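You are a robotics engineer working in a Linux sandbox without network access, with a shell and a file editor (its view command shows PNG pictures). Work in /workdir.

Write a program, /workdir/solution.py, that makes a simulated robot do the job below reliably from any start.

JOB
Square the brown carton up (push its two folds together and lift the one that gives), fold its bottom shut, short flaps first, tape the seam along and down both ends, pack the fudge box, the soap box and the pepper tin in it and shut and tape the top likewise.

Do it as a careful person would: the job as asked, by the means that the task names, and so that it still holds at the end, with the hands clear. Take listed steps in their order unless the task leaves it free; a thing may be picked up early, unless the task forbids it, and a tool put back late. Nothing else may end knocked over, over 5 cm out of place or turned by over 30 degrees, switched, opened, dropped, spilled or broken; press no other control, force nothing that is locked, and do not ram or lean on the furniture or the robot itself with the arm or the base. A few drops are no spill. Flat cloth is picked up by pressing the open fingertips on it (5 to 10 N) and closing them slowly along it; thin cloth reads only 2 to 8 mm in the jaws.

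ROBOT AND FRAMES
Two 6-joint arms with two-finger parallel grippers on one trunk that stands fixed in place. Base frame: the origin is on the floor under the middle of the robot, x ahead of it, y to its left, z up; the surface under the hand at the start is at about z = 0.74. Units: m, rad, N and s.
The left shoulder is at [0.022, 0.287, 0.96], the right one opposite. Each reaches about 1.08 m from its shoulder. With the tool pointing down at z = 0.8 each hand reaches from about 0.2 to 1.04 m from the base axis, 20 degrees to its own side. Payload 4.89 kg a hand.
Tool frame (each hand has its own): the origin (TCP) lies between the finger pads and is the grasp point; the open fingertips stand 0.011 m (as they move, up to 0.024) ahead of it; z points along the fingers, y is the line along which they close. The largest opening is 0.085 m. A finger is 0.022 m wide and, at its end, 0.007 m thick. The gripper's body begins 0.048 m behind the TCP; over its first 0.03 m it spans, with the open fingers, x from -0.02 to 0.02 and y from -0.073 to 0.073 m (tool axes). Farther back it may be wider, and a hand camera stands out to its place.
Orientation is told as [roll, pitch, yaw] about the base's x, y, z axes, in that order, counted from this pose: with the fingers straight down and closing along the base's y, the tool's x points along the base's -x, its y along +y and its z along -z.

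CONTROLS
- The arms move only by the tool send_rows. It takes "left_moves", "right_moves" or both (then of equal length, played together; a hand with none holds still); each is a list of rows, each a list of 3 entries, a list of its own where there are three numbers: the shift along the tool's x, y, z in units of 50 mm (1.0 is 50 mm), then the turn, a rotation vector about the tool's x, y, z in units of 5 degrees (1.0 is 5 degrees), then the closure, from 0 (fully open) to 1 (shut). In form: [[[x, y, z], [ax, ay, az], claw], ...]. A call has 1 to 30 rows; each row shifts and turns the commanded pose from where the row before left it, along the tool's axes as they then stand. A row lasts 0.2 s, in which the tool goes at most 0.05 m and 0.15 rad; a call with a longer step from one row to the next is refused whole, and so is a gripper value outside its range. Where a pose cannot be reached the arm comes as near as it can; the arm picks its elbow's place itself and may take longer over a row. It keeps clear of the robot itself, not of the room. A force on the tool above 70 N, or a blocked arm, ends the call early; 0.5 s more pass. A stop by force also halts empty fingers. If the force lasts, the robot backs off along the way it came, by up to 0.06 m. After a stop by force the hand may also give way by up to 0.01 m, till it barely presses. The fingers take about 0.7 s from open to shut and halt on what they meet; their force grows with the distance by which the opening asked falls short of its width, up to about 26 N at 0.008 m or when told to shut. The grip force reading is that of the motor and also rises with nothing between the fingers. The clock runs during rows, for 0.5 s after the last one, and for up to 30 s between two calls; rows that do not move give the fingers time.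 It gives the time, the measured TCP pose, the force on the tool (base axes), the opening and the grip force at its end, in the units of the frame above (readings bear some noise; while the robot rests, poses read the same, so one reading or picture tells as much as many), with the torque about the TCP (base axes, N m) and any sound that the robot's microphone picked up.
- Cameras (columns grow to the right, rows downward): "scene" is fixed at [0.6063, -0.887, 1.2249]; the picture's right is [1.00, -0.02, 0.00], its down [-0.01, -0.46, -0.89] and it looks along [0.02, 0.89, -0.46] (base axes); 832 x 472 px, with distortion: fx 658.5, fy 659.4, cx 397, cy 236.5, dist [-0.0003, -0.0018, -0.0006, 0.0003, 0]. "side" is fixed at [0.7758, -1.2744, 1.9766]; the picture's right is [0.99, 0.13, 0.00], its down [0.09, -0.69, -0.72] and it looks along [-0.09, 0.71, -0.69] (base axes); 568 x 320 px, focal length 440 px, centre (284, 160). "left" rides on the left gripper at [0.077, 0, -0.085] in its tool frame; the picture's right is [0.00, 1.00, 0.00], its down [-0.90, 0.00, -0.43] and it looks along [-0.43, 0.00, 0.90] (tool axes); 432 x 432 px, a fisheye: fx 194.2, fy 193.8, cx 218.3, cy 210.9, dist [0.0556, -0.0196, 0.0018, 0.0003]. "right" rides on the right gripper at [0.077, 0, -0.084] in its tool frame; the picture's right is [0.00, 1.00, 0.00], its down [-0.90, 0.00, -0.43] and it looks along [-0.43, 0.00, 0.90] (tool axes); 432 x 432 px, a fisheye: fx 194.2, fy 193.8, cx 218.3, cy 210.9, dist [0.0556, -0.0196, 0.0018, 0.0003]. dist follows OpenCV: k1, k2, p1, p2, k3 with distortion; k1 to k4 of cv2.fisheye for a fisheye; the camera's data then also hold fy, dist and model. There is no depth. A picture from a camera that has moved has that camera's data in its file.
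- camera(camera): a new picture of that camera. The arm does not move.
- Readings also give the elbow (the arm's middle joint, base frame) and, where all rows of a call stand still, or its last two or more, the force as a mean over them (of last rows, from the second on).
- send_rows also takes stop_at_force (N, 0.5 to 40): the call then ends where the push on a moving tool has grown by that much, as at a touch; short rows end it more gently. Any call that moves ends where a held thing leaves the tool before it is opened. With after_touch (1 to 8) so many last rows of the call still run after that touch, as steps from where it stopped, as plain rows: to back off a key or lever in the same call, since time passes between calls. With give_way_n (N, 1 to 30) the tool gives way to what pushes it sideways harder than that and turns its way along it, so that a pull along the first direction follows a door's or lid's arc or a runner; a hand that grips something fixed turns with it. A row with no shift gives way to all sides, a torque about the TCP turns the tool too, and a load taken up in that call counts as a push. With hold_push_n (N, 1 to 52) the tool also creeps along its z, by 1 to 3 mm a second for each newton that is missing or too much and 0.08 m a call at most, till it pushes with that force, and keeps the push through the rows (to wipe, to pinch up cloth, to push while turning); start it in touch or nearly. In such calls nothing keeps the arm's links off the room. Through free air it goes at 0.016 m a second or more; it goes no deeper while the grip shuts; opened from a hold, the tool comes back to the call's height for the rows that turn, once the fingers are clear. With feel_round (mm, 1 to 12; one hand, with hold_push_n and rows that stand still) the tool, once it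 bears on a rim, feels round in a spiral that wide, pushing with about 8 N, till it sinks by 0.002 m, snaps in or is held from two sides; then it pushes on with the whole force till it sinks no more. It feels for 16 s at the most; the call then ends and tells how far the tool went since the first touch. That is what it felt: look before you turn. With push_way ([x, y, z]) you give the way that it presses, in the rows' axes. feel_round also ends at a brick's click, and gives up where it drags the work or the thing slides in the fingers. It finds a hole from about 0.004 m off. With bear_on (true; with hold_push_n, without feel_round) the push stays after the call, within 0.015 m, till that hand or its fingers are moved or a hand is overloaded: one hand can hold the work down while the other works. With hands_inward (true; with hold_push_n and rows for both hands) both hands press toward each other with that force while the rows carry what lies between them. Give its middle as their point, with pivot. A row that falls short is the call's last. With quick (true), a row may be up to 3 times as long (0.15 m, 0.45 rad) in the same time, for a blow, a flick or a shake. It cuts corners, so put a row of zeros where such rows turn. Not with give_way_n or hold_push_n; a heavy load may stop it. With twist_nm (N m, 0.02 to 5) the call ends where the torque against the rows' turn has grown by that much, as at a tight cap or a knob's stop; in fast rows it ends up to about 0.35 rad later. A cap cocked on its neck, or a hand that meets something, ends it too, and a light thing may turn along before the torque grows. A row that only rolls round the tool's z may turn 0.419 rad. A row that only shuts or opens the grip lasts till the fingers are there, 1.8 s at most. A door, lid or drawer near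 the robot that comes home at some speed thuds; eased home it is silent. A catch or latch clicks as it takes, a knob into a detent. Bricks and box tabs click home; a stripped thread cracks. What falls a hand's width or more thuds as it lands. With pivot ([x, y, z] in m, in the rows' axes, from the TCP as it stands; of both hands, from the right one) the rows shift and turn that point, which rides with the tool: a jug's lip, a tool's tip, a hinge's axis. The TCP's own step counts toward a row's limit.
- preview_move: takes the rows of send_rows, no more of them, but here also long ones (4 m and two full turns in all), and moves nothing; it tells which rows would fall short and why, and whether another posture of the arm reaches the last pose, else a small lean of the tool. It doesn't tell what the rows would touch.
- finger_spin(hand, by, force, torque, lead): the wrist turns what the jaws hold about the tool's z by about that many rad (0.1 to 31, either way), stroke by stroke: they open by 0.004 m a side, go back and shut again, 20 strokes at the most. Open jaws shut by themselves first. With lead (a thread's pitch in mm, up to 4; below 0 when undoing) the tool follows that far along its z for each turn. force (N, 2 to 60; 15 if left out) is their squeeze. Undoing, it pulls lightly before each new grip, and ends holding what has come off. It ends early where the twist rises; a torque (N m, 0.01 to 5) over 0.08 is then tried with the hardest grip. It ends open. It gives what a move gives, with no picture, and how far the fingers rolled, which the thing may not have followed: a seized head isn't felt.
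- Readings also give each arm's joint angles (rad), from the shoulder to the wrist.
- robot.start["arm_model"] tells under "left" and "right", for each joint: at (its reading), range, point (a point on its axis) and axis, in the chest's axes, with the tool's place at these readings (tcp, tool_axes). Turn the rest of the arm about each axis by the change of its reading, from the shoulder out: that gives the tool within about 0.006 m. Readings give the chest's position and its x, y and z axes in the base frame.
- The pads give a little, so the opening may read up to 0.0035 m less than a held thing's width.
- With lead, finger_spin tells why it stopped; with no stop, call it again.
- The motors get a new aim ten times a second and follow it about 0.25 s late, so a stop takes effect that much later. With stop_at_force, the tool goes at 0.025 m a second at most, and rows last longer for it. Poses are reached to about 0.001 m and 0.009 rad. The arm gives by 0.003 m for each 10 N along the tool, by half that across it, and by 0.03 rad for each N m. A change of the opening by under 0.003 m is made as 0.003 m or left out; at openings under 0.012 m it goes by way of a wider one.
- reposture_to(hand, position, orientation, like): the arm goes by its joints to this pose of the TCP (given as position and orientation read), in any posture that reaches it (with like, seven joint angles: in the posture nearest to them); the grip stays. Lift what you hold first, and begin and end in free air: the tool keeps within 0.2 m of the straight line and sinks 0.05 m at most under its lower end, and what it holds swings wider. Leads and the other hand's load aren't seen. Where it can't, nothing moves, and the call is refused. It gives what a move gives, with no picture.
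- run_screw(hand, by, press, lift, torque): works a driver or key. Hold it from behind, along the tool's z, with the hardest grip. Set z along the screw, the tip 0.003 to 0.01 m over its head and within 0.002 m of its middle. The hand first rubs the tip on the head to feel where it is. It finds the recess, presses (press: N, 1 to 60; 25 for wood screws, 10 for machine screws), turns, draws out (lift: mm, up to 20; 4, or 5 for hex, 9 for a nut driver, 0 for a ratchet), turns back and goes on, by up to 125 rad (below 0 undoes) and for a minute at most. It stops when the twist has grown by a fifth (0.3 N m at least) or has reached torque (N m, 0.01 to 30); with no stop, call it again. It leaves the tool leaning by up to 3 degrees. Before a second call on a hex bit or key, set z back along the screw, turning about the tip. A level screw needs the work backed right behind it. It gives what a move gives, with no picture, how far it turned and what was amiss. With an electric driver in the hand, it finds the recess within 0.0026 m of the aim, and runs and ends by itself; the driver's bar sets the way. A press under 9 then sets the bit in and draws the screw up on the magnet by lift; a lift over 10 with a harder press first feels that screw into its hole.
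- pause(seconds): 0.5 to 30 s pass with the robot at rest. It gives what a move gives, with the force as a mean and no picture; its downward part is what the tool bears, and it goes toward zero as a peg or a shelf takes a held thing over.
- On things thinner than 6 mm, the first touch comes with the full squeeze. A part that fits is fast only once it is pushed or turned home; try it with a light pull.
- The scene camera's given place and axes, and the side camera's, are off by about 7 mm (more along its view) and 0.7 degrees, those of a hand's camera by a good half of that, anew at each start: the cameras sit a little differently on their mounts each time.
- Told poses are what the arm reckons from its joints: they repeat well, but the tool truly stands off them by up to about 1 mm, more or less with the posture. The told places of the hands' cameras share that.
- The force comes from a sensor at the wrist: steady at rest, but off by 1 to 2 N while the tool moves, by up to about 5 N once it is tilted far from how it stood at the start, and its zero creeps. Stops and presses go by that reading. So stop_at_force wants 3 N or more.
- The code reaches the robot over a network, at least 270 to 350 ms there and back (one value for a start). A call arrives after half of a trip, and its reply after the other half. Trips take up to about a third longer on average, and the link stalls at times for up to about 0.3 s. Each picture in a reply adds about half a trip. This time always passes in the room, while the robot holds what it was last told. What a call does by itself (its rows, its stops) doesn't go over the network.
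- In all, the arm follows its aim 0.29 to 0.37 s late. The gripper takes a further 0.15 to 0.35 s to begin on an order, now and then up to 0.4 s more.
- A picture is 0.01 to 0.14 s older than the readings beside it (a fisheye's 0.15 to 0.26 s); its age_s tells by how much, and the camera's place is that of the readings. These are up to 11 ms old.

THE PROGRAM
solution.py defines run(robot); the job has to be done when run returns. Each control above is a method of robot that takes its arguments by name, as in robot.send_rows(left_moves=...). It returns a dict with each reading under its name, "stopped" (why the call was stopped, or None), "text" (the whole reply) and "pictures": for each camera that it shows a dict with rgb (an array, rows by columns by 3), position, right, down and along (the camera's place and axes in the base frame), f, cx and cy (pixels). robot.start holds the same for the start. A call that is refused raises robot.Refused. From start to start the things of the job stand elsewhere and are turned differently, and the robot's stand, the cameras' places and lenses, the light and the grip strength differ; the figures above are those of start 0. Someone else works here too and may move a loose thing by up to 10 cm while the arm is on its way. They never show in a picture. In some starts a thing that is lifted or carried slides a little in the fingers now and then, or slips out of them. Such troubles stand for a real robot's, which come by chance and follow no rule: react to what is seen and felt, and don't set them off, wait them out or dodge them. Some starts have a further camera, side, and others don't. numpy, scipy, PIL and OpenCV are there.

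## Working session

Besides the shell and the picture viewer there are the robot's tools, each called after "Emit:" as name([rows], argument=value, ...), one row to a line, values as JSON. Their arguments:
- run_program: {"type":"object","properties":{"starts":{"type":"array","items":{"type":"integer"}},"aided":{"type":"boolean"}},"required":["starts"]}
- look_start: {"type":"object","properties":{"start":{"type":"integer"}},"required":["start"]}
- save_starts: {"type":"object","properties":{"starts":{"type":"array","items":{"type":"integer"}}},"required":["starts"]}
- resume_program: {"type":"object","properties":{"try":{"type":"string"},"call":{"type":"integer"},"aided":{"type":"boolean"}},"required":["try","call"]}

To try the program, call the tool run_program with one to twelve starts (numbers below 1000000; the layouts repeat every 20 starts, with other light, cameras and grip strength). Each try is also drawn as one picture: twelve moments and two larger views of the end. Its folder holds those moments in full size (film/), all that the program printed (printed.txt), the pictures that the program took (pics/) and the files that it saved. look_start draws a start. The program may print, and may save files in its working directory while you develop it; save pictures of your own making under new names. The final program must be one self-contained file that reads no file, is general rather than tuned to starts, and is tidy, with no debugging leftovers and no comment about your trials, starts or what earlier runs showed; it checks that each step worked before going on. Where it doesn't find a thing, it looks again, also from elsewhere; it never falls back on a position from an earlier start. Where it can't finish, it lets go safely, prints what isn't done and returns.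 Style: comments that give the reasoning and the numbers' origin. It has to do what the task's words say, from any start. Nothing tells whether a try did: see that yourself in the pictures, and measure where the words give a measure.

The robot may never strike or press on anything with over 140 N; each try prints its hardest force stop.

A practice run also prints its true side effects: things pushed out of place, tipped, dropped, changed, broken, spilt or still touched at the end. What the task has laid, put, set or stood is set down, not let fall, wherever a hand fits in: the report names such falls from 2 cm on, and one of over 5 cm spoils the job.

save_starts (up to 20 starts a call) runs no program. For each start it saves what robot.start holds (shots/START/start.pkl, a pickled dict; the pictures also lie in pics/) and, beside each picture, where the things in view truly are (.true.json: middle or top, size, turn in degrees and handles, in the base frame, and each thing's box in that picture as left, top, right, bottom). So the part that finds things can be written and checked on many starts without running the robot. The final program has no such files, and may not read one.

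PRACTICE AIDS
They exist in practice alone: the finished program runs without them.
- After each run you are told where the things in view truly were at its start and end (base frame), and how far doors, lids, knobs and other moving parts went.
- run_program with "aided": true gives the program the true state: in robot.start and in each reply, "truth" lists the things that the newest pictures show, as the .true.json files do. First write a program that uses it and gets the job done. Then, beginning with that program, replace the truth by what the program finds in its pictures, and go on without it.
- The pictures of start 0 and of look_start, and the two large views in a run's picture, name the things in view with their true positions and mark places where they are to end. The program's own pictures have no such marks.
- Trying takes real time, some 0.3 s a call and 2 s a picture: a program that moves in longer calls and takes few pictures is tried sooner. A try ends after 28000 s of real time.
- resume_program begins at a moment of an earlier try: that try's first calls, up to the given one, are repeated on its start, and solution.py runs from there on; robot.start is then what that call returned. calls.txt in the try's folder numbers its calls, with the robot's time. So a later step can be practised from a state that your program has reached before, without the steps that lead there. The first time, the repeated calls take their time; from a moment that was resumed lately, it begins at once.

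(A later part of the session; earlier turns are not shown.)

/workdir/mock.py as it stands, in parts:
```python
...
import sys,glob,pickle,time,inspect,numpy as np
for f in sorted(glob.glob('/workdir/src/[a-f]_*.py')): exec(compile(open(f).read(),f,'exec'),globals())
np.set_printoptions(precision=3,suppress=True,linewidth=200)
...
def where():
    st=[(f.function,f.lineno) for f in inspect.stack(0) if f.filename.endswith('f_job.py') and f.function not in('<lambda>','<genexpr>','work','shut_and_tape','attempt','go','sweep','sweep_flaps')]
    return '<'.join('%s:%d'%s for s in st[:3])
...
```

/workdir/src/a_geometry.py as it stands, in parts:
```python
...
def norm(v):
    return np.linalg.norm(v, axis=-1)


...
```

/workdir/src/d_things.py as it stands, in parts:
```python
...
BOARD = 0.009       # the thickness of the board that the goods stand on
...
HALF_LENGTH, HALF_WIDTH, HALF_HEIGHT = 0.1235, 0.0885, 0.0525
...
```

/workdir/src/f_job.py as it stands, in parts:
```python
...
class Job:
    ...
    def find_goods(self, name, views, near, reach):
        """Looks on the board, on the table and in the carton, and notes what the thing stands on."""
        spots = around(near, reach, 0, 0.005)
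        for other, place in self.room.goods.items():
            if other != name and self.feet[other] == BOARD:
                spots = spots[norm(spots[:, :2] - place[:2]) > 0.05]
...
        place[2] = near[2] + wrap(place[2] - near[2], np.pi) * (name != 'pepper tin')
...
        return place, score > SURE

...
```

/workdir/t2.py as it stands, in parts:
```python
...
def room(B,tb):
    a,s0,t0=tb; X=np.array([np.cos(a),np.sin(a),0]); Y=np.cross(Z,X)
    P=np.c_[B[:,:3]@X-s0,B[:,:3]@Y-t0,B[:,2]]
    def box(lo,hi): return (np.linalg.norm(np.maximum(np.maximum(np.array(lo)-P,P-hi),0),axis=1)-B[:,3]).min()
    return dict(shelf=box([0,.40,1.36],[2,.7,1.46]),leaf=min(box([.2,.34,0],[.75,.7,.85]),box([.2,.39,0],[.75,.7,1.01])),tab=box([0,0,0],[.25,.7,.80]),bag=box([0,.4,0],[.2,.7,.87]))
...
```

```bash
        own = np.abs(to_own(self.carton, to_base(spots, np.zeros(3)))[:, :2])
        inside = np.all(own < [HALF_LENGTH, HALF_WIDTH], 1)
        options = [(BOARD, ~inside), (0, ~inside), (FLOOR, inside), (PACKING[name][1], inside)]
        found = {foot: find_goods(name, views, spots[where], foot) for foot, where in options if where.any()}
        foot = max(found, key=lambda foot: found[foot][1] + 0.05 * (foot == self.feet[name]))
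        place, score, _ = found[foot]
        place[2] = near[2] + wrap(place[2] - near[2], np.pi) * (name != 'pepper tin')
        if score > SURE:
            self.room.goods[name], self.feet[name] = place, foot
        return place, score > SURE

    def check_goods(self, name, view=None):
        self.check_slip('left', lid_shape(name), on_goods(name, np.zeros(3), -TABLE), view)

    def pick(self, name):
        arms, room = self.arms, self.room

        def way(place):
            return room.way_to_pick(name, place, self.feet[name], self.carton)

        def hover(place):
            return {'left': on_goods(name, way(place)[0], 0.13) + (0,)}

        def find(views, near, reach):
            return self.find_goods(name, views, near, reach)

        arms.travel(left=shifted(hover(room.goods[name])['left'], (CARRY_HEIGHT - 0.13) * Z))
        place, aside = way(self.home_in(name, room.goods[name], find, hover))
        foot = self.feet[name]
        arms.travel(step=0.025, left=on_goods(name, place, foot + 0.055, aside))
        require(not arms.go(touch=6, step=0.005, left=on_goods(name, place, foot, aside)),
                f'the hand has come down on the {name}')
        seen, sure = find(self.look(['left']), place, 0.02)
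        require(sure and norm((seen - place) * [1, 1, 0.05]) < 0.008, f'the {name} is not between the fingers')
        arms.grip('left', 1)
        self.load, self.slips['left'], room.goods[name] = name, np.zeros(3), place
        require(abs(arms.opening('left') - GOODS[name][1][1]) < 0.006, f'the {name} is not in the jaws')
        arms.shift('left', 0.03 * Z, step=0.01)
        arms.go(step=0.025, left=on_goods(name, place, CARRY_HEIGHT))

    def set_down(self, place, foot):
        """Lowers the held goods till they stand, and lets go."""
        arms, name = self.arms, self.load

        def at(height):
            return self.holding('left', on_goods(name, place, height))

        touched = arms.go(touch=5, step=0.005, left=at(foot + 0.012)) or arms.go(touch=4, step=0.002, left=at(foot - 0.015))
        # It may have slid down in the fingers by as much as the pads reach over it.
        require(touched and arms.aim['left'][0][2] - at(foot)[0][2] < 0.02, f'the {name} has not come to stand')
        arms.grip('left', 0)
        self.load, self.room.goods[name], self.feet[name] = None, place, foot
        arms.go(step=0.02, left=on_goods(name, place, CARRY_HEIGHT))

    def put_goods_back(self):
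        arms, name = self.arms, self.load
        if name and arms.opening('left') > 0.02:
            place = self.room.goods[name]
            arms.travel(step=0.03, swing=0.1, left=on_goods(name, place, CARRY_HEIGHT))
            self.set_down(place, self.feet[name])
        self.load = None

    def pack(self, name):
        arms = self.arms
        self.pick(name)
        for _ in range(3):
            arms.travel(step=0.03, swing=0.1, left=on_goods(name, packed(name, self.carton), CARRY_HEIGHT))
            views, thought = self.look(), self.carton
            self.carton, sure = self.find_carton(views, thought, 0.12)
            require(sure, 'the carton is not found')
            if norm((self.carton - thought) * [1, 1, 0.15]) < 0.015:
                break
        self.check_goods(name, views[0])
        require(abs(self.slips['left'][2]) < 0.12, f'the {name} has turned in the fingers')
        goal = packed(name, self.carton)
        self.set_down(goal, PACKING[name][1])
        views = self.look()
        self.carton = self.find_carton(views, self.carton, 0.12)[0]
        place, sure = self.find_goods(name, views[:1], goal, 0.04)
        # The short flaps pass the stack with 11 mm to spare.
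        off = norm(place[:2] - packed(name, self.carton)[:2]) + GOODS[name][1][0] / 2 * abs(place[2] - goal[2])
        require(sure and off < 0.01, f'the {name} is not in its place')

    # ---- the whole

    def shut_and_tape(self):
        for step in (self.make_room, self.fold_short_flaps, self.fold_long_flaps):
            self.attempt(step)
        self.attempt(self.tape, tries=3)

    def close_bottom(self):
        self.attempt(self.turn_over, self.room.work_place(OPEN))
        self.shut_and_tape()

    def stand_upright(self):
        self.attempt(self.turn_over)
        self.attempt(self.turn_over, self.room.work_place(SHUT))
        self.attempt(self.make_room)

    def stages(self):
        """What is to be done, in its order."""
        return [('finding the things', lambda: self.attempt(self.survey)),
                ('squaring the carton up', lambda: self.attempt(self.square_up)),
                ('shutting and taping its bottom', self.close_bottom),
                ('standing it on its bottom', self.stand_upright),
                *[(f'packing the {name}', lambda name=name: self.attempt(self.pack, name, hands=['left'], tries=6))
                  for name in PACKING],
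                ('shutting and taping its top', self.shut_and_tape)]


def run(robot):
    job = Job(robot)
    stages = job.stages()
    try:
        while stages:
            stages[0][1]()
            del stages[0]
        print('The carton is packed and taped shut.')
    except (Trouble, robot.Refused) as trouble:
        job.free_hands(HANDS)
        print(f'Stopped, because {trouble}. Not done: {", ".join(name for name, _ in stages)}.')
E
python3 - <<'E'
def sub(p,a,b,n=1):
    s=open(p).read(); assert s.count(a)>=1,(p,a); assert n==0 or s.count(a)==n,(p,a,s.count(a)); open(p,'w').write(s.replace(a,b))
A,B,C,D,E,F=['src/'+f for f in('a_geometry.py','b_motion.py','c_vision.py','d_things.py','e_poses.py','f_job.py')]
sub(A,'import copy\nimport itertools\n','import collections\nimport contextlib\nimport copy\nimport itertools\n')
s=open(D).read(); a=s.index('def carton_level(lower)')
s=s[:a]+'''class State(collections.namedtuple('State', 'upper lower lying')):
    """The flaps at the carton's two ends. When it lies, its upper end faces -y."""

    @property
    def level(self):
        """The height of its middle."""
        return HALF_WIDTH if self.lying else {OPEN: LONG_HINGE[1] + FLAP, SHUT: HALF_HEIGHT + 0.001}[self.lower]

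    @property
    def top(self):
        return self.level + (HALF_WIDTH if self.lying else LONG_HINGE[1] + FLAP * np.cos(rad(self.upper[1])))

    def turned(self):
        """After a quarter turn that brings its near side to the top."""
        return State(self.upper, self.lower, False) if self.lying else State(self.lower, self.upper, True)


def carton_shape(state, skew=0.0):
    """With skew (degrees), the short walls of a lying carton lean to -x."""
    faces, edges = [], []
    for out, along, half, across, (aside, height), which in ((EX, EY, HALF_LENGTH, HALF_WIDTH, SHORT_HINGE, 0),
                                                             (EY, EX, HALF_WIDTH, HALF_LENGTH, LONG_HINGE, 1)):
        for s in (-1, 1):
            wall = [s * half * out + a * across * along + b * height * Z
                    for a, b in ((-1, -1), (1, -1), (1, 1), (-1, 1))]
            faces.append(wall)
            edges += [wall[1:3], wall[::3]] * which
            for up, end in ((1, state.upper), (-1, state.lower)):
                reach = FLAP * lean(-s * out, end[which]) * [1, 1, up]
                a, b = (s * aside * out + t * (across - 0.004) * along + up * height * Z for t in (-1, 1))
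                faces.append([a, b, b + reach, a + reach])
                edges += [(a + reach, b + reach)] * (end != SHUT) + [(a, b)] * (end[which] > 0)
                edges += [(a, a + reach), (b, b + reach)] * which * (end != SHUT)
    frame = np.array([EX, lean(-EX, skew), -EY] if state.lying else [EX, EY, Z])
    middle = state.level * np.cos(rad(skew)) * Z
    return Shape(np.array(edges) @ frame + middle, faces=np.array(faces) @ frame + middle, piece=0.03)


def find_carton(state, views, near, reach):
    return search(carton_shape(state), views, around(near, reach, 0.3, 0.008, 0.06))


def find_skew(views, near):
    """The place of the carton just squared up, its skew in degrees and the score."""
    def at(skew):
        shape = carton_shape(State(OPEN, OPEN, True), skew)
        place, score, _ = search(shape, views, around(near, 0.04, 0.12, 0.008, 0.06), tries=2)
        return place, skew, score

    return max(map(at, [*range(-40, -10, 5), *range(-10, 9, 2)]), key=lambda found: found[2])


def taped_shares(views, place, level):
    """How much of the seam, and of 45 mm down each end, is more orange than the card to both sides."""
    seam = grid(span(0.112, 0.008), [0], [level + HALF_HEIGHT])
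    legs = [grid([s * HALF_LENGTH], [0], level + HALF_HEIGHT - np.arange(0.01, 0.046, 0.005)) for s in (-1, 1)]
    for points, normal in zip([seam] + legs, (Z, -EX, EX)):
        view = max(views, key=lambda view: unit(to_own(place, view.eye) - points.mean(0)) @ normal)
        tint = view.tints(to_base(place, points[:, None] + np.outer([-0.05, 0.05, -0.006, 0.006], EY)))[0]
        orange = tint[..., 0] - tint[..., 1]
        yield (orange[:, 2:].min(1) - orange[:, :2].mean(1) > 0.12).mean()
'''
s=s.replace("# The table's place is","# The least score at which a thing counts as found. Right fits score 0.45 to 0.7.\nSURE, SURE_FLAT = 0.4, 0.35\n\n# The table's place is")
open(D,'w').write(s)
sub(E,'level = carton_level(lower)\n','state = State(OPEN, lower, False)\n        level = state.level\n')
sub(E,'carton_top(OPEN, lower, False)','state.top')
sub(E,"PACKING = {'fudge box': (0.0, 0.004,","FLOOR = 0.004\nPACKING = {'fudge box': (0.0, FLOOR,")
sub(E,"def astride","def astride",1)
sub(E,"lean(-x, 10), -x, 0.0)","lean(-x, 10), -x, 0.08)")
s=open(E).read(); a=s.index('    def way_to_pick')
s=s[:a]+'''    def way_to_pick(self, name, place, foot, carton):
        """The turn of the hand, and how far aside of the middle it comes down, so that it has room."""
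        others = copy.copy(self)
        others.goods = {other: where for other, where in self.goods.items()
                        if other != name and norm(where[:2] - carton[:2]) > HALF_WIDTH}
        corners = rectangle(2 * HALF_LENGTH, 2 * HALF_WIDTH, 0)
        walls = [(np.minimum(a, b), np.maximum(a, b) + State(OPEN, SHUT, False).top * Z) for a, b in ring(corners)]

        def margins(way):
            for height in (foot, foot + 0.06, CARRY_HEIGHT):
                pose = on_goods(name, way[0], height, way[1]) + (0,)
                yield others.margin({'left': pose})
                if joints('left', pose) is not None:
                    yield gap_to_blocks(np.vstack([balls('left', joints('left', pose)), fingers(pose)]), carton, walls)

        turns = span(np.pi, np.pi / 6) if name == 'pepper tin' else [0, np.pi]
        outward = unit(spot(place) - SHOULDER['left'])
        places = sorted((moved(place, yaw=yaw) for yaw in turns), key=lambda p: axes(p)[0] @ outward)
        return best(((p, aside) for aside in (0, -0.009, 0.009) for p in places), margins, 0.005)[0]
'''
open(E,'w').write(s)
E
cat > src/z_debug.py <<'E'


# ---- development only
import time as _time, traceback as _tb, inspect as _inspect, pickle as _pickle, builtins as _b
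np.set_printoptions(precision=3, suppress=True, linewidth=250)
_log = open('log.txt', 'w', buffering=1); _T = {}; _J = [None]; _seen = []
def _where():
    return '<'.join(f.function for f in _inspect.stack(0)[2:] if 'self' in f.frame.f_locals and isinstance(f.frame.f_locals['self'], Job) and f.function[0] not in '_<' and f.function not in ('f', 'attempt', 'shut_and_tape', 'home_in', 'approach_carton', 'close_bottom', 'stand_upright', 'find'))[:40]
def log(*a): _b.print('%4.0f' % _J[0].arms.reply['clock'], _J[0].robot.n, *a, file=_log)
def print(*a): log('PRINT', *a); _b.print(*a)
def _angles():
    return ' '.join(sorted(''.join(w[0] for w in k.split()[2:]).replace('b', 'B', k.split()[2] == 'back') + '%.0f' % v['now'] for k, v in _T.items() if 'now' in v and abs(v['now']) > 1.9 and abs(v['now'] - 90) > 1.9))
def _true(name, job):
    try:
        if name == 'carton':
            a, b = (np.array(_T['brown carton %s wall' % s]['centre']) for s in ('left', 'right'))
            return np.r_[(a + b)[:2] / 2, np.arctan2(*(b - a)[1::-1])]
        t = _T[{'flat': 'brown carton', 'gun': 'red tape gun'}.get(name, name)]
        p = np.r_[t['centre'][:2], rad(t['yaw'])]
        return moved(p, 0.085) if name == 'flat' else p
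    except KeyError: return np.full(3, np.nan)
def _err(p, t, period=np.pi):
    e = np.r_[to_own(t, spot(p))[:2] * 1e3, deg(wrap(p[2] - t[2], period))]
    return '-' if np.isnan(e[0]) else '[%.0f %.0f %.1f]' % tuple(e)
class _Robot:
    def __init__(s, r): s.r = r; s.start = r.start; s.Refused = r.Refused; s.n = 0; s.note(r.start)
    def note(s, reply):
        for t in reply.get('truth', []): _T[t['name']] = t
    def __getattr__(s, name):
        def call(**k):
            s.n += 1; reply = getattr(s.r, name)(**k); s.note(reply)
            odd = [l[:130] for l in reply['text'].split('\n') if name != 'camera' and l and not l.startswith(('clock', 'left_', 'right_', 'stops so far', 'hardest press', 'chest', 'left joints', 'right joints')) and l.replace('heard:', '').replace('rip', '').strip(' ,;')]
            odd = [o if 'as much as was asked' not in o and 'push on' not in o else 'touch' for o in odd]
            if odd: log('  !', _where(), odd)
            return reply
        return call
_search, _calibrate, _roll, _fit, _skew, _taped, _fc, _slip = search, calibrate, Job.roll, fit, find_skew, taped_shares, find_carton, Job.check_slip
_last = [None]
def _rec(name, near, found, extra=None):
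    j = _J[0]; _seen.append((j.robot.n, name, _where(), near, found, _true(name, j), *j.state, j.mounts, j.wood, extra)); _pickle.dump(_seen, open('seen.pkl', 'wb'))
def search(*a, **k):
    _last[0] = r = _search(*a, **k); return r
def fit(*a, **k):
    _last[0] = r = _fit(*a, **k); return r
def calibrate(v):
    r = _calibrate(v); log('mount', (r[0] * 1e3).round(1), r[1:]); return r
def find_skew(v, near):
    r = _skew(v, near); log('skew', r[1], '%.2f' % r[2], 'moved', _err(r[0], near), 'err', _err(r[0], _true('carton', 0)), _angles()); _rec('carton', near, r[0]); return r
def taped_shares(v, place, level):
    r = list(_taped(v, place, level)); log('taped', np.round(r, 2)); _rec('taped', place, place); return r
def find_carton(state, v, near, reach):
    r = _fc(state, v, near, reach); log(_where(), 'carton %.2f/%d' % r[1:], *(['moved', _err(r[0], near), 'err', _err(r[0], _true('carton', 0)), _angles()] if state == _J[0].state else ['(old)']))
    if state == _J[0].state: _rec('carton', near, r[0])
    return r
def _check_slip(self, hand, shape, grip, view=None):
    try: _slip(self, hand, shape, grip, view)
    finally:
        n = self.load if hand == 'left' else 'red tape gun'; t = ''
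        if n in _T:
            p, r = self.arms.pose(hand); c = np.array([0, 0, GOODS[n][1][2] / 2 if hand == 'left' else GUN_MID])
            t = 'true dz dx', ((r.T @ (_T[n]['centre'] - p) - grip[1].T @ (c - grip[0])) * 1e3)[[2, 0, 1]].round(0)
        log(_where(), 'slip %.2f/%d' % _last[0][1:], (_last[0][0] * [1e3, 1e3, 57.3]).round(1), *t); _rec('slip ' + n, _last[0][0], _last[0][0], self.arms.pose(hand))
Job.check_slip = _check_slip
_fg = find_goods; _best = []
def find_goods(*a, **k):
    r = _fg(*a, **k); _best.append(r[1]); return r
def _wrap_find(fn, name):
    def f(self, *a, **k):
        _best.clear(); r = fn(self, *a, **k); n = a[0] if name == 'goods' else name
        log(_where(), n, np.round(_best, 2) if _best else '%.2f/%d' % _last[0][1:], r[1], self.feet.get(n, ''), 'moved', _err(r[0], a[-2]), 'err', _err(r[0], _true(n, self))); _rec(n, a[-2], r[0], self.feet.get(n))
        return r
    return f
for _n in ('flat', 'gun', 'goods'): setattr(Job, 'find_' + _n, _wrap_find(getattr(Job, 'find_' + _n), _n))
def _logged_roll(self, steps, zero, offset):
    for step in steps:
        felt = _roll(self, [step], zero, offset); F = np.array([*axes(self.carton), Z])
        p, r = self.arms.pose('right'); s = self.slips['right']; p, r = p + r @ [s[1], 0, s[0]], r @ turn(s[2] * EY)
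        roller = to_own(self.carton, p + r @ GUN_GRIP[1].T @ (ROLLER - GUN_GRIP[0])) - self.state.level * Z
        log('   roll', '%.0f %.0f a%d n%d' % (step[0] * 1e3, step[1] * 1e3, step[2], step[3]), 'at', (roller * 1e3).round(0), 'F', (F @ (self.arms.force('right') - zero)).round(1), 'off', (offset * 1e3).round(1), 'FL', (F @ self.arms.force('left')).round(0), self.arms.reply['text'].count('rip'))
    return felt
Job.roll = _logged_roll
def _step(name):
    fn = getattr(Job, name)
    def f(self, *a, **k):
        if name != 'put_gun_back' or 'right' in self.slips: log('>>', name, *[x for x in a if isinstance(x, str)])
        _pickle.dump({k: (v.__dict__ if k == 'room' and v else tuple(v) if k == 'state' else v) for k, v in self.__dict__.items() if k not in ('robot', 'arms')} | {'aim': self.arms.aim, 'closure': self.arms.closure}, open('state_%d.pkl' % self.robot.n, 'wb'))
        r = fn(self, *a, **k)
        if name == 'survey':
            log('  survey', *[_err(p, _true(n, self)) for n, p in (('flat', self.flat), ('gun', self.room.gun), *self.room.goods.items())], np.round(_best, 2), 'depth %.2f' % self.room.depth)
        return r
    f.__name__ = name; setattr(Job, name, f)
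for _n in ('survey', 'square_up', 'turn_over', 'move_carton', 'fold_short_flaps', 'fold_long_flaps', 'tape', 'take_gun', 'put_gun_back', 'pack'): _step(_n)
def run(robot):
    job = _J[0] = Job(_Robot(robot))
    try:
        if RESUME:
            st = _pickle.load(open(RESUME[0], 'rb')); job.arms.aim, job.arms.closure = st.pop('aim'), st.pop('closure')
            room = Room(None); room.__dict__ = st.pop('room'); job.__dict__.update(st, room=room); job.state = State(*job.state); job.robot.n = int(RESUME[0].split('_')[-1][:-4])
            exec(RESUME[1], globals(), {'self': job, 'S': [s for _, s in job.stages()]})
        else:
            for _, stage in job.stages(): stage()
        log('DONE'); _b.print('DONE')
    except Exception as e:
        log('FAILED', repr(e), '' if isinstance(e, Trouble) else _tb.format_exc()[-900:]); _b.print('FAILED', repr(e))
E
python3 - <<'E'
s=open('vt.py').read()
s=s.replace('for n,name,where,near,found,true,upper,lower,lying,mounts,wood in R:','for n,name,where,near,found,true,upper,lower,lying,mounts,wood,*extra in R:').replace('files=fs,','files=fs,extra=extra and extra[0],state=State(upper,lower,lying),')
open('vt.py','w').write(s)
s=open('mock.py').read()
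s=s.replace('s.job.lower if','s.job.state.lower if').replace("if j.grip is not None:","if 'right' in j.slips:").replace("j.grip is None","'right' not in j.slips").replace('j.lying','j.state.lying').replace('j.top','j.state.top')
s=s.replace("def find_flat(s,v,near): return near,True","def find_flat(s,v,near,reach): return near,True\n    def check_slip(s,*a): pass\n    def true_up(s): s.watch_carton()\n    def release_carton(s):\n        if s.clamped: s.clamped=False; x=unit((s.arms.aim['right'][0]-s.arms.aim['left'][0])*[1,1,0]); s.arms.go(**{h:shifted(s.arms.aim[h],-.012*Z+.03*SIDE[h]*x) for h in HANDS})")
s=s.replace("def fit(shape,views,place): return place,1,1","def fit(shape,views,place): return place,1,1\ndef find_carton(st,v,near,reach): return near,1,1\ndef taped_shares(*a): return [1]")
s=s.replace("s.robot.n+=1+len(hands); return []","s.robot.n+=1+len(hands); return [0,0]")
s=s.replace("try: j.work()","try: [st() for _,st in j.stages()]").replace("'shut_and_tape',","'shut_and_tape','attempt',").replace("'pack' not in s.w","not any(t in s.w for t in ('pack','pick'))").replace("'pack','take_gun'","'pack','pick','set_down','take_gun'").replace("if s.w.startswith('pack'):","if any(t in s.w for t in('pack','pick')):")
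open('mock.py','w').write(s)
E
./build.sh && (python3 mock.py 0 6 8 13 15 2>&1 | cut -c1-170 | tail -50)
```

```text
   REQUIRE there is no room to carry the carton carry:285<move_carton:276<make_room:328
 0 821s carries 4 cpu 10
   REQUIRE there is no room to carry the carton carry:285<move_carton:276<make_room:328
 6 879s carries 6 cpu 13
   REQUIRE there is no room to carry the carton carry:285<move_carton:276<make_room:328
 8 843s carries 5 cpu 8
    pick:501<pack:535 T left fixed ball 32 -2
   REQUIRE there is no room to carry the carton carry:285<move_carton:276<make_room:328
 13 827s carries 5 cpu 8
   REQUIRE there is no room to carry the carton carry:285<move_carton:276<make_room:328
 15 855s carries 5 cpu 12
```

```bash
cd /workdir && cat > ed.py <<'E'
def sub(p,a,b,n=1):
    s=open(p).read(); assert s.count(a)>=1,(p,a); assert n==0 or s.count(a)==n,(p,a,s.count(a)); open(p,'w').write(s.replace(a,b))
def cut(p,a,b,new):
    "replace from the start of a up to the start of b (None: the end)"
    s=open(p).read(); i=s.index(a); j=s.index(b,i+1) if b else len(s); open(p,'w').write(s[:i]+new+s[j:])
A,B,C,D,E,F,ZD=['/workdir/src/'+f for f in('a_geometry.py','b_motion.py','c_vision.py','d_things.py','e_poses.py','f_job.py','z_debug.py')]
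E
python3 - <<'E'
from ed import *
sub(F,'''f'the {name} is not in its place')
''','''f'the {name} is not in its place')
        del self.room.goods[name]
''')
sub(E,'''        others.goods = {other: where for other, where in self.goods.items()
                        if other != name and norm(where[:2] - carton[:2]) > HALF_WIDTH}
''','''        others.goods = {other: where for other, where in self.goods.items() if other != name}
''')
sub(F,"if other != name and self.feet[other] == BOARD:","if other != name:")
E
./build.sh && for g in "0 1 2 3 4" "5 6 7 8 9" "10 11 12 13 14" "15 16 17 18 19"; do (python3 mock.py $g > /tmp/m_${g%% *}.txt 2>&1 &) ; done; sleep 75; cat /tmp/m_0.txt /tmp/m_5.txt /tmp/m_10.txt /tmp/m_15.txt | cut -c1-170; nproc
```

```text
2
```

Emit:
run_program(starts=[13,0,6,8], aided=true)

```text
start 13: the program ran to its end; ended at 815 s after 395 calls; force stops 0; side effects: none; picture: runs/024_start13/film.png
truly, at the start (base frame, m): brown carton middle [0.633, -0.018, 0.742], turned -45.0 degrees; fudge box middle [0.385, 0.103, 0.767], turned -45.0 degrees; brown carton inside top [0.601, -0.049, 0.828], turned -45.0 degrees; soap box middle [0.463, 0.18, 0.766], turned -45.0 degrees; pepper tin middle [0.541, 0.258, 0.768], turned -45.0 degrees; brown carton back bottom flap middle [0.687, -0.204, 0.752], turned to 0.0 degrees (shut 90.0, open 0.0); brown carton right bottom flap middle [0.714, -0.226, 0.745], turned to -0.0 degrees (shut 90.0, open 0.0); brown carton back wall middle [0.753, -0.138, 0.752], turned to 178.0 degrees (shut 90.0, open 0.0); open gear bag middle [0.654, 0.421, 0.794]; brown carton back top flap middle [0.819, -0.071, 0.752], turned to 0.0 degrees (shut 90.0, open 0.0); brown carton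 front bottom flap middle [0.567, -0.084, 0.742], turned to 0.0 degrees (shut 90.0, open 0.0); narrow board middle [0.463, 0.18, 0.744], turned -45.0 degrees; brown carton left bottom flap middle [0.544, -0.056, 0.749], turned to 0.0 degrees (shut 90.0, open 0.0); red tape gun middle [0.936, -0.301, 0.769], turned 45.0 degrees; brown carton left wall middle [0.608, 0.007, 0.749], turned to 2.0 degrees (shut 90.0, open 0.0); brown carton front top flap middle [0.699, 0.049, 0.742], turned to 0.0 degrees (shut 90.0, open 0.0)
truly, at the end (base frame, m): brown carton middle [0.718, -0.183, 0.876], turned -21.0 degrees; fudge box middle [0.385, 0.103, 0.767], turned -45.0 degrees; brown carton inside top [0.749, -0.102, 0.921], turned -21.0 degrees; soap box middle [0.463, 0.18, 0.766], turned -45.0 degrees; pepper tin middle [0.541, 0.258, 0.768], turned -45.0 degrees; brown carton back bottom flap middle [0.765, -0.062, 0.927], turned to 90.3 degrees (shut 90.0, open 0.0); brown carton left bottom flap middle [0.676, -0.074, 0.921], turned to 92.6 degrees (shut 90.0, open 0.0); brown carton front bottom flap middle [0.733, -0.143, 0.927], turned to 90.3 degrees (shut 90.0, open 0.0); brown carton right bottom flap middle [0.823, -0.131, 0.922], turned to 91.1 degrees (shut 90.0, open 0.0); brown carton back wall middle [0.78, -0.021, 0.876], turned to 90.2 degrees (shut 90.0, open 0.0); brown carton left wall middle [0.635, -0.059, 0.876], turned to 89.8 degrees (shut 90.0, open 0.0); brown carton right wall middle [0.863, -0.146, 0.876], turned to 89.8 degrees (shut 90.0, open 0.0); brown carton back top flap middle [0.78, -0.022, 0.783], turned to 1.1 degrees (shut 90.0, open 0.0); brown carton left top flap middle [0.635, -0.059, 0.787], turned to -0.0 degrees (shut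 90.0, open 0.0); red tape gun middle [0.936, -0.297, 0.769], turned 46.0 degrees; brown carton front top flap middle [0.718, -0.184, 0.783], turned to -0.2 degrees (shut 90.0, open 0.0)
truly, parts that move: brown carton back bottom flap turns from 90 (shut) to 0 (open) degrees: 0 at the start, 0 to 90.5 on the way, 90.3 at the end; brown carton right bottom flap turns from 90 (shut) to 0 (open) degrees: -0 at the start, -0 to 147.1 on the way, 91.1 at the end; brown carton back wall turns from 90 (shut) to 0 (open) degrees: 178 at the start, 45.3 to 178 on the way, 90.2 at the end; brown carton back top flap turns from 90 (shut) to 0 (open) degrees: 0 at the start, -3.1 to 1.1 on the way, 1.1 at the end; brown carton front bottom flap turns from 90 (shut) to 0 (open) degrees: 0 at the start, 0 to 90.5 on the way, 90.3 at the end; brown carton left bottom flap turns from 90 (shut) to 0 (open) degrees: 0 at the start, 0 to 153.5 on the way, 92.6 at the end; brown carton left wall turns from 90 (shut) to 0 (open) degrees: 2 at the start, 2 to 134.7 on the way, 89.8 at the end; brown carton front top flap turns from 90 (shut) to 0 (open) degrees: 0 at the start, -0.2 to 2.8 on the way, -0.2 at the end
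tape, try 1: the tape does not cover the seam and both ends
tape, try 2: the tape does not cover the seam and both ends
tape, try 3: the tape is not cut
FAILED Trouble('the tape is not cut')

start 0: the program ran to its end; ended at 640 s after 303 calls; force stops 0; side effects: none; picture: runs/024_start0/film.png
truly, at the start (base frame, m): brown carton middle [0.611, -0.115, 0.742], turned -37.0 degrees; fudge box middle [0.351, -0.02, 0.767], turned -36.0 degrees; brown carton inside top [0.585, -0.151, 0.828], turned -37.0 degrees; soap box middle [0.415, 0.07, 0.766], turned -36.0 degrees; pepper tin middle [0.479, 0.16, 0.768], turned -36.0 degrees; open gear bag middle [0.619, 0.315, 0.794]; narrow board middle [0.415, 0.07, 0.744], turned -36.0 degrees; brown carton back bottom flap middle [0.69, -0.292, 0.752], turned to 0.0 degrees (shut 90.0, open 0.0); brown carton left top flap middle [0.637, -0.022, 0.749], turned to 0.0 degrees (shut 90.0, open 0.0); brown carton right bottom flap middle [0.721, -0.31, 0.745], turned to -0.0 degrees (shut 90.0, open 0.0); brown carton front bottom flap middle [0.555, -0.19, 0.742], turned to 0.0 degrees (shut 90.0, open 0.0); brown carton front top flap middle [0.668, -0.04, 0.742], turned to 0.0 degrees (shut 90.0, open 0.0); brown carton left bottom flap middle [0.529, -0.166, 0.749], turned to 0.0 degrees (shut 90.0, open 0.0); brown carton left wall middle [0.583, -0.094, 0.749], turned to 2.0 degrees (shut 90.0, open 0.0); brown carton back wall middle [0.747, -0.218, 0.752], turned to 178.0 degrees (shut 90.0, open 0.0); brown carton right wall middle [0.775, -0.239, 0.745], turned to 2.0 degrees (shut 90.0, open 0.0)
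truly, at the end (base frame, m): brown carton middle [0.381, -0.186, 0.872], turned -47.0 degrees; fudge box middle [0.31, 0.025, 0.767], turned -45.0 degrees; brown carton inside top [0.444, -0.128, 0.919], turned -47.0 degrees; soap box middle [0.388, 0.103, 0.766], turned -45.0 degrees; pepper tin middle [0.466, 0.181, 0.768], turned -46.0 degrees; brown carton back bottom flap middle [0.472, -0.094, 0.926], turned to 90.2 degrees (shut 90.0, open 0.0); brown carton back wall middle [0.504, -0.064, 0.877], turned to 88.1 degrees (shut 90.0, open 0.0); brown carton left bottom flap middle [0.389, -0.067, 0.921], turned to 89.9 degrees (shut 90.0, open 0.0); brown carton right bottom flap middle [0.494, -0.184, 0.917], turned to 95.5 degrees (shut 90.0, open 0.0); brown carton front bottom flap middle [0.412, -0.157, 0.924], turned to 90.2 degrees (shut 90.0, open 0.0); brown carton left wall middle [0.36, -0.035, 0.875], turned to 91.9 degrees (shut 90.0, open 0.0); brown carton right wall middle [0.526, -0.214, 0.874], turned to 91.9 degrees (shut 90.0, open 0.0); brown carton back top flap middle [0.506, -0.061, 0.783], turned to -0.9 degrees (shut 90.0, open 0.0); red tape gun middle [0.875, -0.363, 0.769], turned 38.0 degrees; brown carton left top flap middle [0.362, -0.035, 0.785], turned to 1.7 degrees (shut 90.0, open 0.0); brown carton right top flap middle [0.527, -0.213, 0.784], turned to 0.1 degrees (shut 90.0, open 0.0)
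truly, parts that move: brown carton back bottom flap turns from 90 (shut) to 0 (open) degrees: 0 at the start, 0 to 90.3 on the way, 90.2 at the end; brown carton left top flap turns from 90 (shut) to 0 (open) degrees: 0 at the start, 0 to 2.3 on the way, 1.7 at the end; brown carton right bottom flap turns from 90 (shut) to 0 (open) degrees: -0 at the start, -0 to 158 on the way, 95.5 at the end; brown carton front bottom flap turns from 90 (shut) to 0 (open) degrees: 0 at the start, 0 to 90.5 on the way, 90.2 at the end; brown carton front top flap turns from 90 (shut) to 0 (open) degrees: 0 at the start, 0 to 4.2 on the way, 2.8 at the end; brown carton left bottom flap turns from 90 (shut) to 0 (open) degrees: 0 at the start, 0 to 144.6 on the way, 89.9 at the end; brown carton left wall turns from 90 (shut) to 0 (open) degrees: 2 at the start, 2 to 134.1 on the way, 91.9 at the end; brown carton back wall turns from 90 (shut) to 0 (open) degrees: 178 at the start, 45.9 to 178 on the way, 88.1 at the end
tape, try 1: what the hand holds is not seen in it
tape, try 2: what the hand holds is not seen in it
tape, try 3: what the hand holds is not seen in it
FAILED Trouble('what the hand holds is not seen in it')

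start 6: the program ran to its end; ended at 259 s after 135 calls; force stops 0; side effects: none; picture: runs/024_start6/film.png
truly, at the start (base frame, m): brown carton middle [0.436, -0.131, 0.742], turned -72.0 degrees; fudge box middle [0.44, 0.16, 0.767], turned -88.0 degrees; brown carton inside top [0.394, -0.144, 0.828], turned -72.0 degrees; soap box middle [0.55, 0.163, 0.766], turned -88.0 degrees; pepper tin middle [0.66, 0.167, 0.768], turned -88.0 degrees; red tape gun middle [0.555, -0.462, 0.769], turned -3.0 degrees; narrow board middle [0.55, 0.163, 0.744], turned -88.0 degrees; open gear bag middle [0.81, 0.185, 0.794]; brown carton back top flap middle [0.577, -0.264, 0.752], turned to 0.0 degrees (shut 90.0, open 0.0); brown carton right wall middle [0.498, -0.326, 0.745], turned to 2.0 degrees (shut 90.0, open 0.0); brown carton back wall middle [0.488, -0.293, 0.752], turned to 178.0 degrees (shut 90.0, open 0.0); brown carton right bottom flap middle [0.413, -0.353, 0.745], turned to -0.0 degrees (shut 90.0, open 0.0); brown carton back bottom flap middle [0.398, -0.321, 0.752], turned to 0.0 degrees (shut 90.0, open 0.0); teal shorts middle [0.847, -0.484, 0.773], its own corners (two of the hem, then the upper outer ends) [[0.798, -0.473, 0.741], [0.804, -0.591, 0.741], [0.913, -0.605, 0.744], [0.939, -0.455, 0.743]], the middle of its top edge [0.868, -0.56, 0.741], 18% lying open; carton leaflet middle [0.847, -0.123, 0.873], turned -90.0 degrees; brown carton front top flap middle [0.526, -0.102, 0.742], turned to 0.0 degrees (shut 90.0, open 0.0)
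truly, at the end (base frame, m): brown carton middle [0.429, -0.098, 0.742], turned -77.0 degrees; fudge box middle [0.44, 0.16, 0.767], turned -88.0 degrees; brown carton inside top [0.386, -0.107, 0.828], turned -77.0 degrees; soap box middle [0.55, 0.163, 0.766], turned -88.0 degrees; pepper tin middle [0.66, 0.167, 0.768], turned -88.0 degrees; brown carton back bottom flap middle [0.338, -0.119, 0.915], turned to 0.0 degrees (shut 90.0, open 0.0); brown carton back wall middle [0.429, -0.098, 0.915], turned to 90.2 degrees (shut 90.0, open 0.0); brown carton back top flap middle [0.521, -0.078, 0.915], turned to 0.0 degrees (shut 90.0, open 0.0); brown carton left bottom flap middle [0.315, 0.001, 0.829], turned to 0.0 degrees (shut 90.0, open 0.0); brown carton right wall middle [0.456, -0.217, 0.829], turned to 89.8 degrees (shut 90.0, open 0.0); brown carton left wall middle [0.403, 0.021, 0.829], turned to 89.8 degrees (shut 90.0, open 0.0); brown carton right bottom flap middle [0.368, -0.236, 0.828], turned to -0.0 degrees (shut 90.0, open 0.0); brown carton right top flap middle [0.544, -0.197, 0.828], turned to 0.0 degrees (shut 90.0, open 0.0)
truly, parts that move: brown carton back top flap turns from 90 (shut) to 0 (open) degrees: 0 at the start, 0 to 0 on the way, 0 at the end; brown carton right wall turns from 90 (shut) to 0 (open) degrees: 2 at the start, 2 to 133.6 on the way, 89.8 at the end; brown carton back wall turns from 90 (shut) to 0 (open) degrees: 178 at the start, 46.4 to 178 on the way, 90.2 at the end; brown carton right bottom flap turns from 90 (shut) to 0 (open) degrees: -0 at the start, -0 to -0 on the way, -0 at the end; brown carton back bottom flap turns from 90 (shut) to 0 (open) degrees: 0 at the start, 0 to 0 on the way, 0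 at the end; brown carton front top flap turns from 90 (shut) to 0 (open) degrees: 0 at the start, 0 to 0.1 on the way, 0.1 at the end; brown carton left top flap turns from 90 (shut) to 0 (open) degrees: 0 at the start, 0 to 0 on the way, 0 at the end; brown carton left wall turns from 90 (shut) to 0 (open) degrees: 2 at the start, 2 to 133.6 on the way, 89.8 at the end
turn over, try 1: the carton has not turned over
turn over, try 2: the carton has not turned over
turn over, try 3: the carton has not turned over
turn over, try 4: the carton has not turned over
FAILED Trouble('the carton has not turned over')

start 8: the program ran to its end; ended at 481 s after 236 calls; force stops 3, the hardest at 94 N; side effects: none; picture: runs/024_start8/film.png
truly, at the start (base frame, m): brown carton middle [0.622, -0.053, 0.742], turned -50.0 degrees; fudge box middle [0.521, 0.309, 0.767], turned 134.0 degrees; brown carton inside top [0.588, -0.081, 0.828], turned -50.0 degrees; soap box middle [0.442, 0.233, 0.766], turned 134.0 degrees; pepper tin middle [0.363, 0.156, 0.768], turned 134.0 degrees; open gear bag middle [0.619, 0.386, 0.794]; carton leaflet middle [0.816, 0.142, 0.873], turned -55.0 degrees; brown carton back bottom flap middle [0.659, -0.243, 0.752], turned to 0.0 degrees (shut 90.0, open 0.0); brown carton front bottom flap middle [0.55, -0.113, 0.742], turned to 0.0 degrees (shut 90.0, open 0.0); brown carton left bottom flap middle [0.53, -0.083, 0.749], turned to 0.0 degrees (shut 90.0, open 0.0); brown carton right bottom flap middle [0.684, -0.268, 0.745], turned to -0.0 degrees (shut 90.0, open 0.0); narrow board middle [0.442, 0.233, 0.744], turned 134.0 degrees; brown carton back wall middle [0.731, -0.183, 0.752], turned to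 178.0 degrees (shut 90.0, open 0.0); brown carton left wall middle [0.599, -0.026, 0.749], turned to 2.0 degrees (shut 90.0, open 0.0); brown carton right wall middle [0.753, -0.21, 0.745], turned to 2.0 degrees (shut 90.0, open 0.0); brown carton left top flap middle [0.668, 0.032, 0.749], turned to 0.0 degrees (shut 90.0, open 0.0)
truly, at the end (base frame, m): brown carton middle [0.264, -0.08, 0.87], turned -50.0 degrees; fudge box middle [0.505, 0.319, 0.767], turned 118.0 degrees; brown carton inside top [0.329, -0.026, 0.918], turned -50.0 degrees; soap box middle [0.408, 0.267, 0.766], turned 118.0 degrees; pepper tin middle [0.312, 0.214, 0.768], turned 119.0 degrees; brown carton right bottom flap middle [0.379, -0.086, 0.92], turned to 90.3 degrees (shut 90.0, open 0.0); brown carton right wall middle [0.408, -0.117, 0.873], turned to 90.4 degrees (shut 90.0, open 0.0); brown carton back bottom flap middle [0.361, 0.003, 0.926], turned to 90.0 degrees (shut 90.0, open 0.0); brown carton back wall middle [0.396, 0.032, 0.877], turned to 89.6 degrees (shut 90.0, open 0.0); brown carton front bottom flap middle [0.295, -0.054, 0.922], turned to 90.0 degrees (shut 90.0, open 0.0); red tape gun middle [0.88, -0.305, 0.769], turned 44.0 degrees; brown carton right top flap middle [0.411, -0.115, 0.783], turned to 0.1 degrees (shut 90.0, open 0.0); brown carton back top flap middle [0.398, 0.035, 0.783], turned to 0.1 degrees (shut 90.0, open 0.0); brown carton left bottom flap middle [0.278, 0.035, 0.919], turned to 91.3 degrees (shut 90.0, open 0.0); carton leaflet middle [0.816, 0.142, 0.873], turned -55.0 degrees; lifeboat middle [1.029, -0.499, 0.746], turned -45.0 degrees
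truly, parts that move: brown carton back bottom flap turns from 90 (shut) to 0 (open) degrees: 0 at the start, 0 to 90.4 on the way, 90 at the end; brown carton front bottom flap turns from 90 (shut) to 0 (open) degrees: 0 at the start, 0 to 90.4 on the way, 90 at the end; brown carton left bottom flap turns from 90 (shut) to 0 (open) degrees: 0 at the start, 0 to 151.8 on the way, 91.3 at the end; brown carton right bottom flap turns from 90 (shut) to 0 (open) degrees: -0 at the start, -0 to 150.5 on the way, 90.3 at the end; brown carton back wall turns from 90 (shut) to 0 (open) degrees: 178 at the start, 45.5 to 178 on the way, 89.6 at the end; brown carton left wall turns from 90 (shut) to 0 (open) degrees: 2 at the start, 2 to 134.5 on the way, 90.4 at the end; brown carton right wall turns from 90 (shut) to 0 (open) degrees: 2 at the start, 2 to 134.5 on the way, 90.4 at the end; brown carton left top flap turns from 90 (shut) to 0 (open) degrees: 0 at the start, 0 to 0 on the way, 0 at the end
tape, try 1: a hand finds nothing to press on
tape, try 2: a move ended early (stopped in row 4 (left hand): the force on the tool passed its limit at 81 N (the readings are from after the stop) (hand on the other arm); the commanded pose is now the measured one)
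tape, try 3: a hand finds nothing to press on
FAILED Trouble('a hand finds nothing to press on')
```

```bash
cd /workdir; cat /tmp/m_0.txt /tmp/m_5.txt /tmp/m_10.txt /tmp/m_15.txt | cut -c1-170 | tr '\n' ';'
```

```text
 0 796s carries 3 cpu 20; 1 801s carries 4 cpu 21; 2 804s carries 4 cpu 16; 3 815s carries 4 cpu 18; 4 823s carries 4 cpu 16; 5 819s carries 4 cpu 23; 6 852s carries 5 cpu 28; 7 803s carries 4 cpu 19;      left fixed ball 24 -22; 8 818s carries 4 cpu 14;    pick:501<pack:535 T left fixed ball 32 -2; 9 817s carries 4 cpu 10; 10 806s carries 4 cpu 17; 11 799s carries 3 cpu 12;    square_up:226  right fing loose 1; 12 804s carries 4 cpu 16; 13 804s carries 4 cpu 16; 14 819s carries 4 cpu 19; 15 830s carries 4 cpu 24; 16 774s carries 3 cpu 26; 17 819s carries 4 cpu 22;      left fixed ball 24 -12; 18 800s carries 4 cpu 14;      left fixed ball 24 -0; 19 812s carries 4 cpu 12;      left fixed ball 17 -2;
```

```bash
cd /workdir && grep -v "roll " runs/024_start13/log.txt | cut -c1-150 | sed -n '14,70p'; echo; grep -v "roll " runs/024_start0/log.txt | cut -c1-150 | head -60
```

```text
 136 64 expect<turn_over carton 0.33/92 (old)
 136 64 expect<turn_over carton 0.66/147 moved [-1 1 -0.3] err [-1 0 -0.8] 
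 136 64 >> fold_short_flaps
 143 68 find_carton<fold_short_flaps carton 0.58/55 moved [-0 1 0.5] err [-1 1 -0.3] 
 176 78 expect<fold_short_flaps carton 0.55/147 (old)
 176 78 expect<fold_short_flaps carton 0.70/147 moved [2 0 -0.0] err [-1 0 -0.9] lbf93
 176 78 >> fold_long_flaps
 183 82 find_carton<fold_long_flaps carton 0.60/72 moved [1 -1 0.4] err [0 -1 -0.5] lbf93
 212 92 expect<fold_long_flaps carton 0.45/148 (old)
 212 92 expect<fold_long_flaps carton 0.62/158 moved [-0 -8 0.1] err [-1 0 -0.0] Bbf51 fbf52 lbf93
 212 92 >> tape
 218 95 find_carton<tape carton 0.64/54 moved [-0 -1 -0.1] err [-1 -0 -0.2] Bbf51 fbf52 lbf93
 231 102 >> take_gun
 240 105 take_gun<tape gun 0.67/58 True  moved [1 -3 0.3] err [0 -1 0.2]
 248 110 take_gun<tape gun 0.79/46 True  moved [-4 -2 1.2] err [-3 -2 1.5]
 272 121 check_gun<tape slip 0.66/40 [ 1.7 -2.1  0. ] true dz dx [ 0. -1. -0.]
 302 139 check_gun<tape slip 0.63/40 [ 2.7 -2.4  1. ] true dz dx [ 0. -1.  0.]
 338 156 check_gun<tape slip 0.56/42 [ 4.6 -5.2  3.3] true dz dx [-2. -1. -0.]
 360 170   ! roll<tape ['heard: snap']
 374 174 >> put_gun_back
 388 179 check_gun<put_gun_back<tape slip 0.71/46 [-1.4 -4.   0.1] true dz dx [-0. -1. -1.]
 388 180   ! put_gun_back<tape ['touch']
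 410 189 tape carton 0.62/94 moved [9 1 1.9] err [-0 0 0.2] lbf93 rbf93
 410 189 taped [1. 0. 1.]
 410 189 PRINT tape, try 1: the tape does not cover the seam and both ends
 417 193 >> tape
 421 196 find_carton<tape carton 0.45/25 moved [-0 0 -0.1] err [-1 0 0.1] lbf93 rbf93
 434 203 >> take_gun
 444 207 take_gun<tape gun 0.66/58 True  moved [-0 2 0.5] err [-2 -2 -0.3]
 452 212 take_gun<tape gun 0.75/48 True  moved [-2 -1 1.4] err [-3 -3 1.2]
 475 223 check_gun<tape slip 0.60/40 [ 6.4 -0.9  1.6] true dz dx [ 3.  0. -0.]
 506 242 check_gun<tape slip 0.58/40 [ 7.5 -2.2  3.4] true dz dx [2. 1. 0.]
 543 259 check_gun<tape slip 0.61/42 [ 5.9 -4.   3.8] true dz dx [ 1. -0. -1.]
 569 276   ! roll<tape ['heard: snap']
 583 280 >> put_gun_back
 597 285 check_gun<put_gun_back<tape slip 0.55/37 [ 3.4 -9.9 21.6] true dz dx [-12.   4.  -1.]
 597 286   ! put_gun_back<tape ['touch']
 619 295 tape carton 0.64/101 moved [27 -1 5.2] err [-1 -0 -0.2] lbf93 rbf93
 619 295 taped [1.  0.  0.5]
 619 295 PRINT tape, try 2: the tape does not cover the seam and both ends
 626 299 >> tape
 629 302 find_carton<tape carton 0.47/25 moved [0 0 -0.0] err [-1 -0 -0.2] lbf93 rbf93
 642 309 >> take_gun
 652 313 take_gun<tape gun 0.67/58 True  moved [1 1 0.2] err [-0 -1 -0.0]
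 660 318 take_gun<tape gun 0.77/46 True  moved [-3 -1 1.5] err [-3 -2 1.4]
 685 329 check_gun<tape slip 0.64/40 [ 3.5 -3.5  0.6] true dz dx [ 1. -3. -1.]
 716 348 check_gun<tape slip 0.60/40 [ 3.3 -3.4  1.3] true dz dx [ 1. -2.  0.]
 752 364 check_gun<tape slip 0.58/40 [ 4.8 -5.8  2.5] true dz dx [-0. -2. -1.]
 779 381 PRINT tape, try 3: the tape is not cut
 779 382   ! free_hands ['stopped in row 4 (left hand): the held thing left the tool; the commanded pose is now the measured one']
 784 384 >> put_gun_back
 784 385   ! put_gun_back<free_hands ['heard: snap']
 800 389 check_gun<put_gun_back<free_hands slip 0.63/46 [ 1.2 -5.8  1.8] true dz dx [ 0. -2.  0.]
 800 390   ! put_gun_back<free_hands ['touch']
 814 395 FAILED Trouble('the tape is not cut') 

   0 0 >> survey
  22 15 mount [ 0.8  3.1  8.2 -8.  -0.3  4.6] (173, 194)
  22 15 mount [ 1.2  2.4  3.2 -1.9  1.1  1. ] (215, 278)
  22 15   survey [-0 -0 -0.0] [-3 -0 0.4] [0 -0 36.1] [7 4 -6.5] [-1 1 0.4] [0.73 0.43 0.68] depth 0.46
  22 15 >> square_up
  33 19 slide_flat<square_up flat 0.49/155 True  moved [1 1 -0.2] err [1 1 -0.2]
  60 33 slide_flat<square_up flat 0.54/156 True  moved [5 -16 1.6] err [-26 75 -4.4]
  65 37 slide_flat<square_up flat 0.51/158 True  moved [-1 -0 0.0] err [-27 75 -4.3]
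  69 41 square_up flat 0.33/82 True  moved [-1 -1 0.5] err [-0 -0 0.1]
  78 46 square_up flat 0.62/19 True  moved [1 -1 0.6] err [0 -1 0.7]
  81 48   ! square_up ['touch']
 130 64 skew 2 0.62 moved [-2 -0 -0.4] err [-1 0 -0.3] 
 130 64 >> turn_over
 142 68 find_carton<carry<turn_over carton 0.62/36 moved [2 1 1.7] err [1 2 1.3] 
 163 75   ! release_carton<carry<turn_over ['touch']
 175 81 expect<turn_over carton 0.34/96 (old)
 175 81 expect<turn_over carton 0.68/152 moved [1 2 -0.9] err [-0 1 -1.2] 
 175 81 >> fold_short_flaps
 183 85 find_carton<fold_short_flaps carton 0.59/61 moved [1 -1 2.1] err [1 1 0.9] 
 216 95 expect<fold_short_flaps carton 0.55/151 (old)
 216 95 expect<fold_short_flaps carton 0.62/159 moved [-5 2 -1.7] err [0 2 -0.7] lbf88 rbf96
 216 95 >> fold_long_flaps
 225 99 find_carton<fold_long_flaps carton 0.56/61 moved [-3 -2 -0.6] err [-3 1 -1.3] lbf88 rbf96
 255 109 expect<fold_long_flaps carton 0.39/146 (old)
 255 109 expect<fold_long_flaps carton 0.57/150 moved [3 7 0.1] err [0 0 -0.0] Bbf52 fbf53 rbf96
 255 109 >> tape
 261 112 find_carton<tape carton 0.43/57 moved [-2 -0 0.9] err [-1 -0 0.9] Bbf52 fbf53 rbf96
 276 120 >> take_gun
 284 123 take_gun<tape gun 0.62/58 True  moved [-0 -1 1.1] err [-3 -1 1.5]
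 292 128 take_gun<tape gun 0.60/46 True  moved [1 1 -0.6] err [-3 -0 0.8]
 317 139 check_gun<tape slip 0.73/42 [ 0.8  0.6 -2. ] true dz dx [ 5.  0. -1.]
 352 159 check_gun<tape slip 0.34/42 [ -9.5 -13.2   6.8] true dz dx [ 0. -1. -6.]
 352 159 PRINT tape, try 1: what the hand holds is not seen in it
 356 161 >> put_gun_back
 356 162   ! put_gun_back<free_hands ['heard: snap']
 370 166 check_gun<put_gun_back<free_hands slip 0.65/46 [ 5.4 -2.3 -0.9] true dz dx [ 6. -0. -0.]
 370 167   ! put_gun_back<free_hands ['touch']
 385 172 >> tape
 390 175 find_carton<tape carton 0.36/28 moved [-35 -11 -6.8] err [-2 1 1.1] ltf2 rbf96
 395 178 find_carton<tape carton 0.47/39 moved [-34 -13 -6.6] err [-2 -0 1.3] ltf2 rbf96
 399 181 find_carton<tape carton 0.44/25 moved [-1 1 -0.2] err [-2 1 1.1] ltf2 rbf96
 412 188 >> take_gun
 416 191 take_gun<tape gun 0.68/58 True  moved [2 -3 0.4] err [0 -2 0.9]
 424 196 take_gun<tape gun 0.61/48 True  moved [-2 3 -1.3] err [-2 1 -0.3]
 450 207 check_gun<tape slip 0.76/40 [ 0.  -0.6 -1.6] true dz dx [ 4. -0. -1.]
 483 226 check_gun<tape slip 0.32/42 [ 8.9 14.6 -6.2] true dz dx [ -0.  -6. -12.]
 483 226 PRINT tape, try 2: what the hand holds is not seen in it
 487 228 >> put_gun_back
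 487 229   ! put_gun_back<free_hands ['heard: snap']
 501 233 check_gun<put_gun_back<free_hands slip 0.67/46 [ 4.  -2.2 -0.7] true dz dx [5. 0. 0.]
 501 234   ! put_gun_back<free_hands ['touch']
 516 239 >> tape
 521 242 find_carton<tape carton 0.43/27 moved [-28 -14 -6.5] err [0 2 -0.2] ltf2 rbf96
 525 245 find_carton<tape carton 0.43/24 moved [1 -0 -0.0] err [1 2 -0.2] ltf2 rbf96
 536 251 >> take_gun
 540 254 take_gun<tape gun 0.66/58 True  moved [1 -2 -0.0] err [1 -2 -0.1]
 548 259 take_gun<tape gun 0.59/46 True  moved [-3 2 -1.2] err [-2 1 -1.3]
 573 270 check_gun<tape slip 0.78/40 [-1.6 -1.9 -1.7] true dz dx [ 2. -2. -0.]
 607 290 check_gun<tape slip 0.26/38 [-11.6  -1.7  -5.4] true dz dx [ -2.  -8. -13.]
 607 290 PRINT tape, try 3: what the hand holds is not seen in it
```

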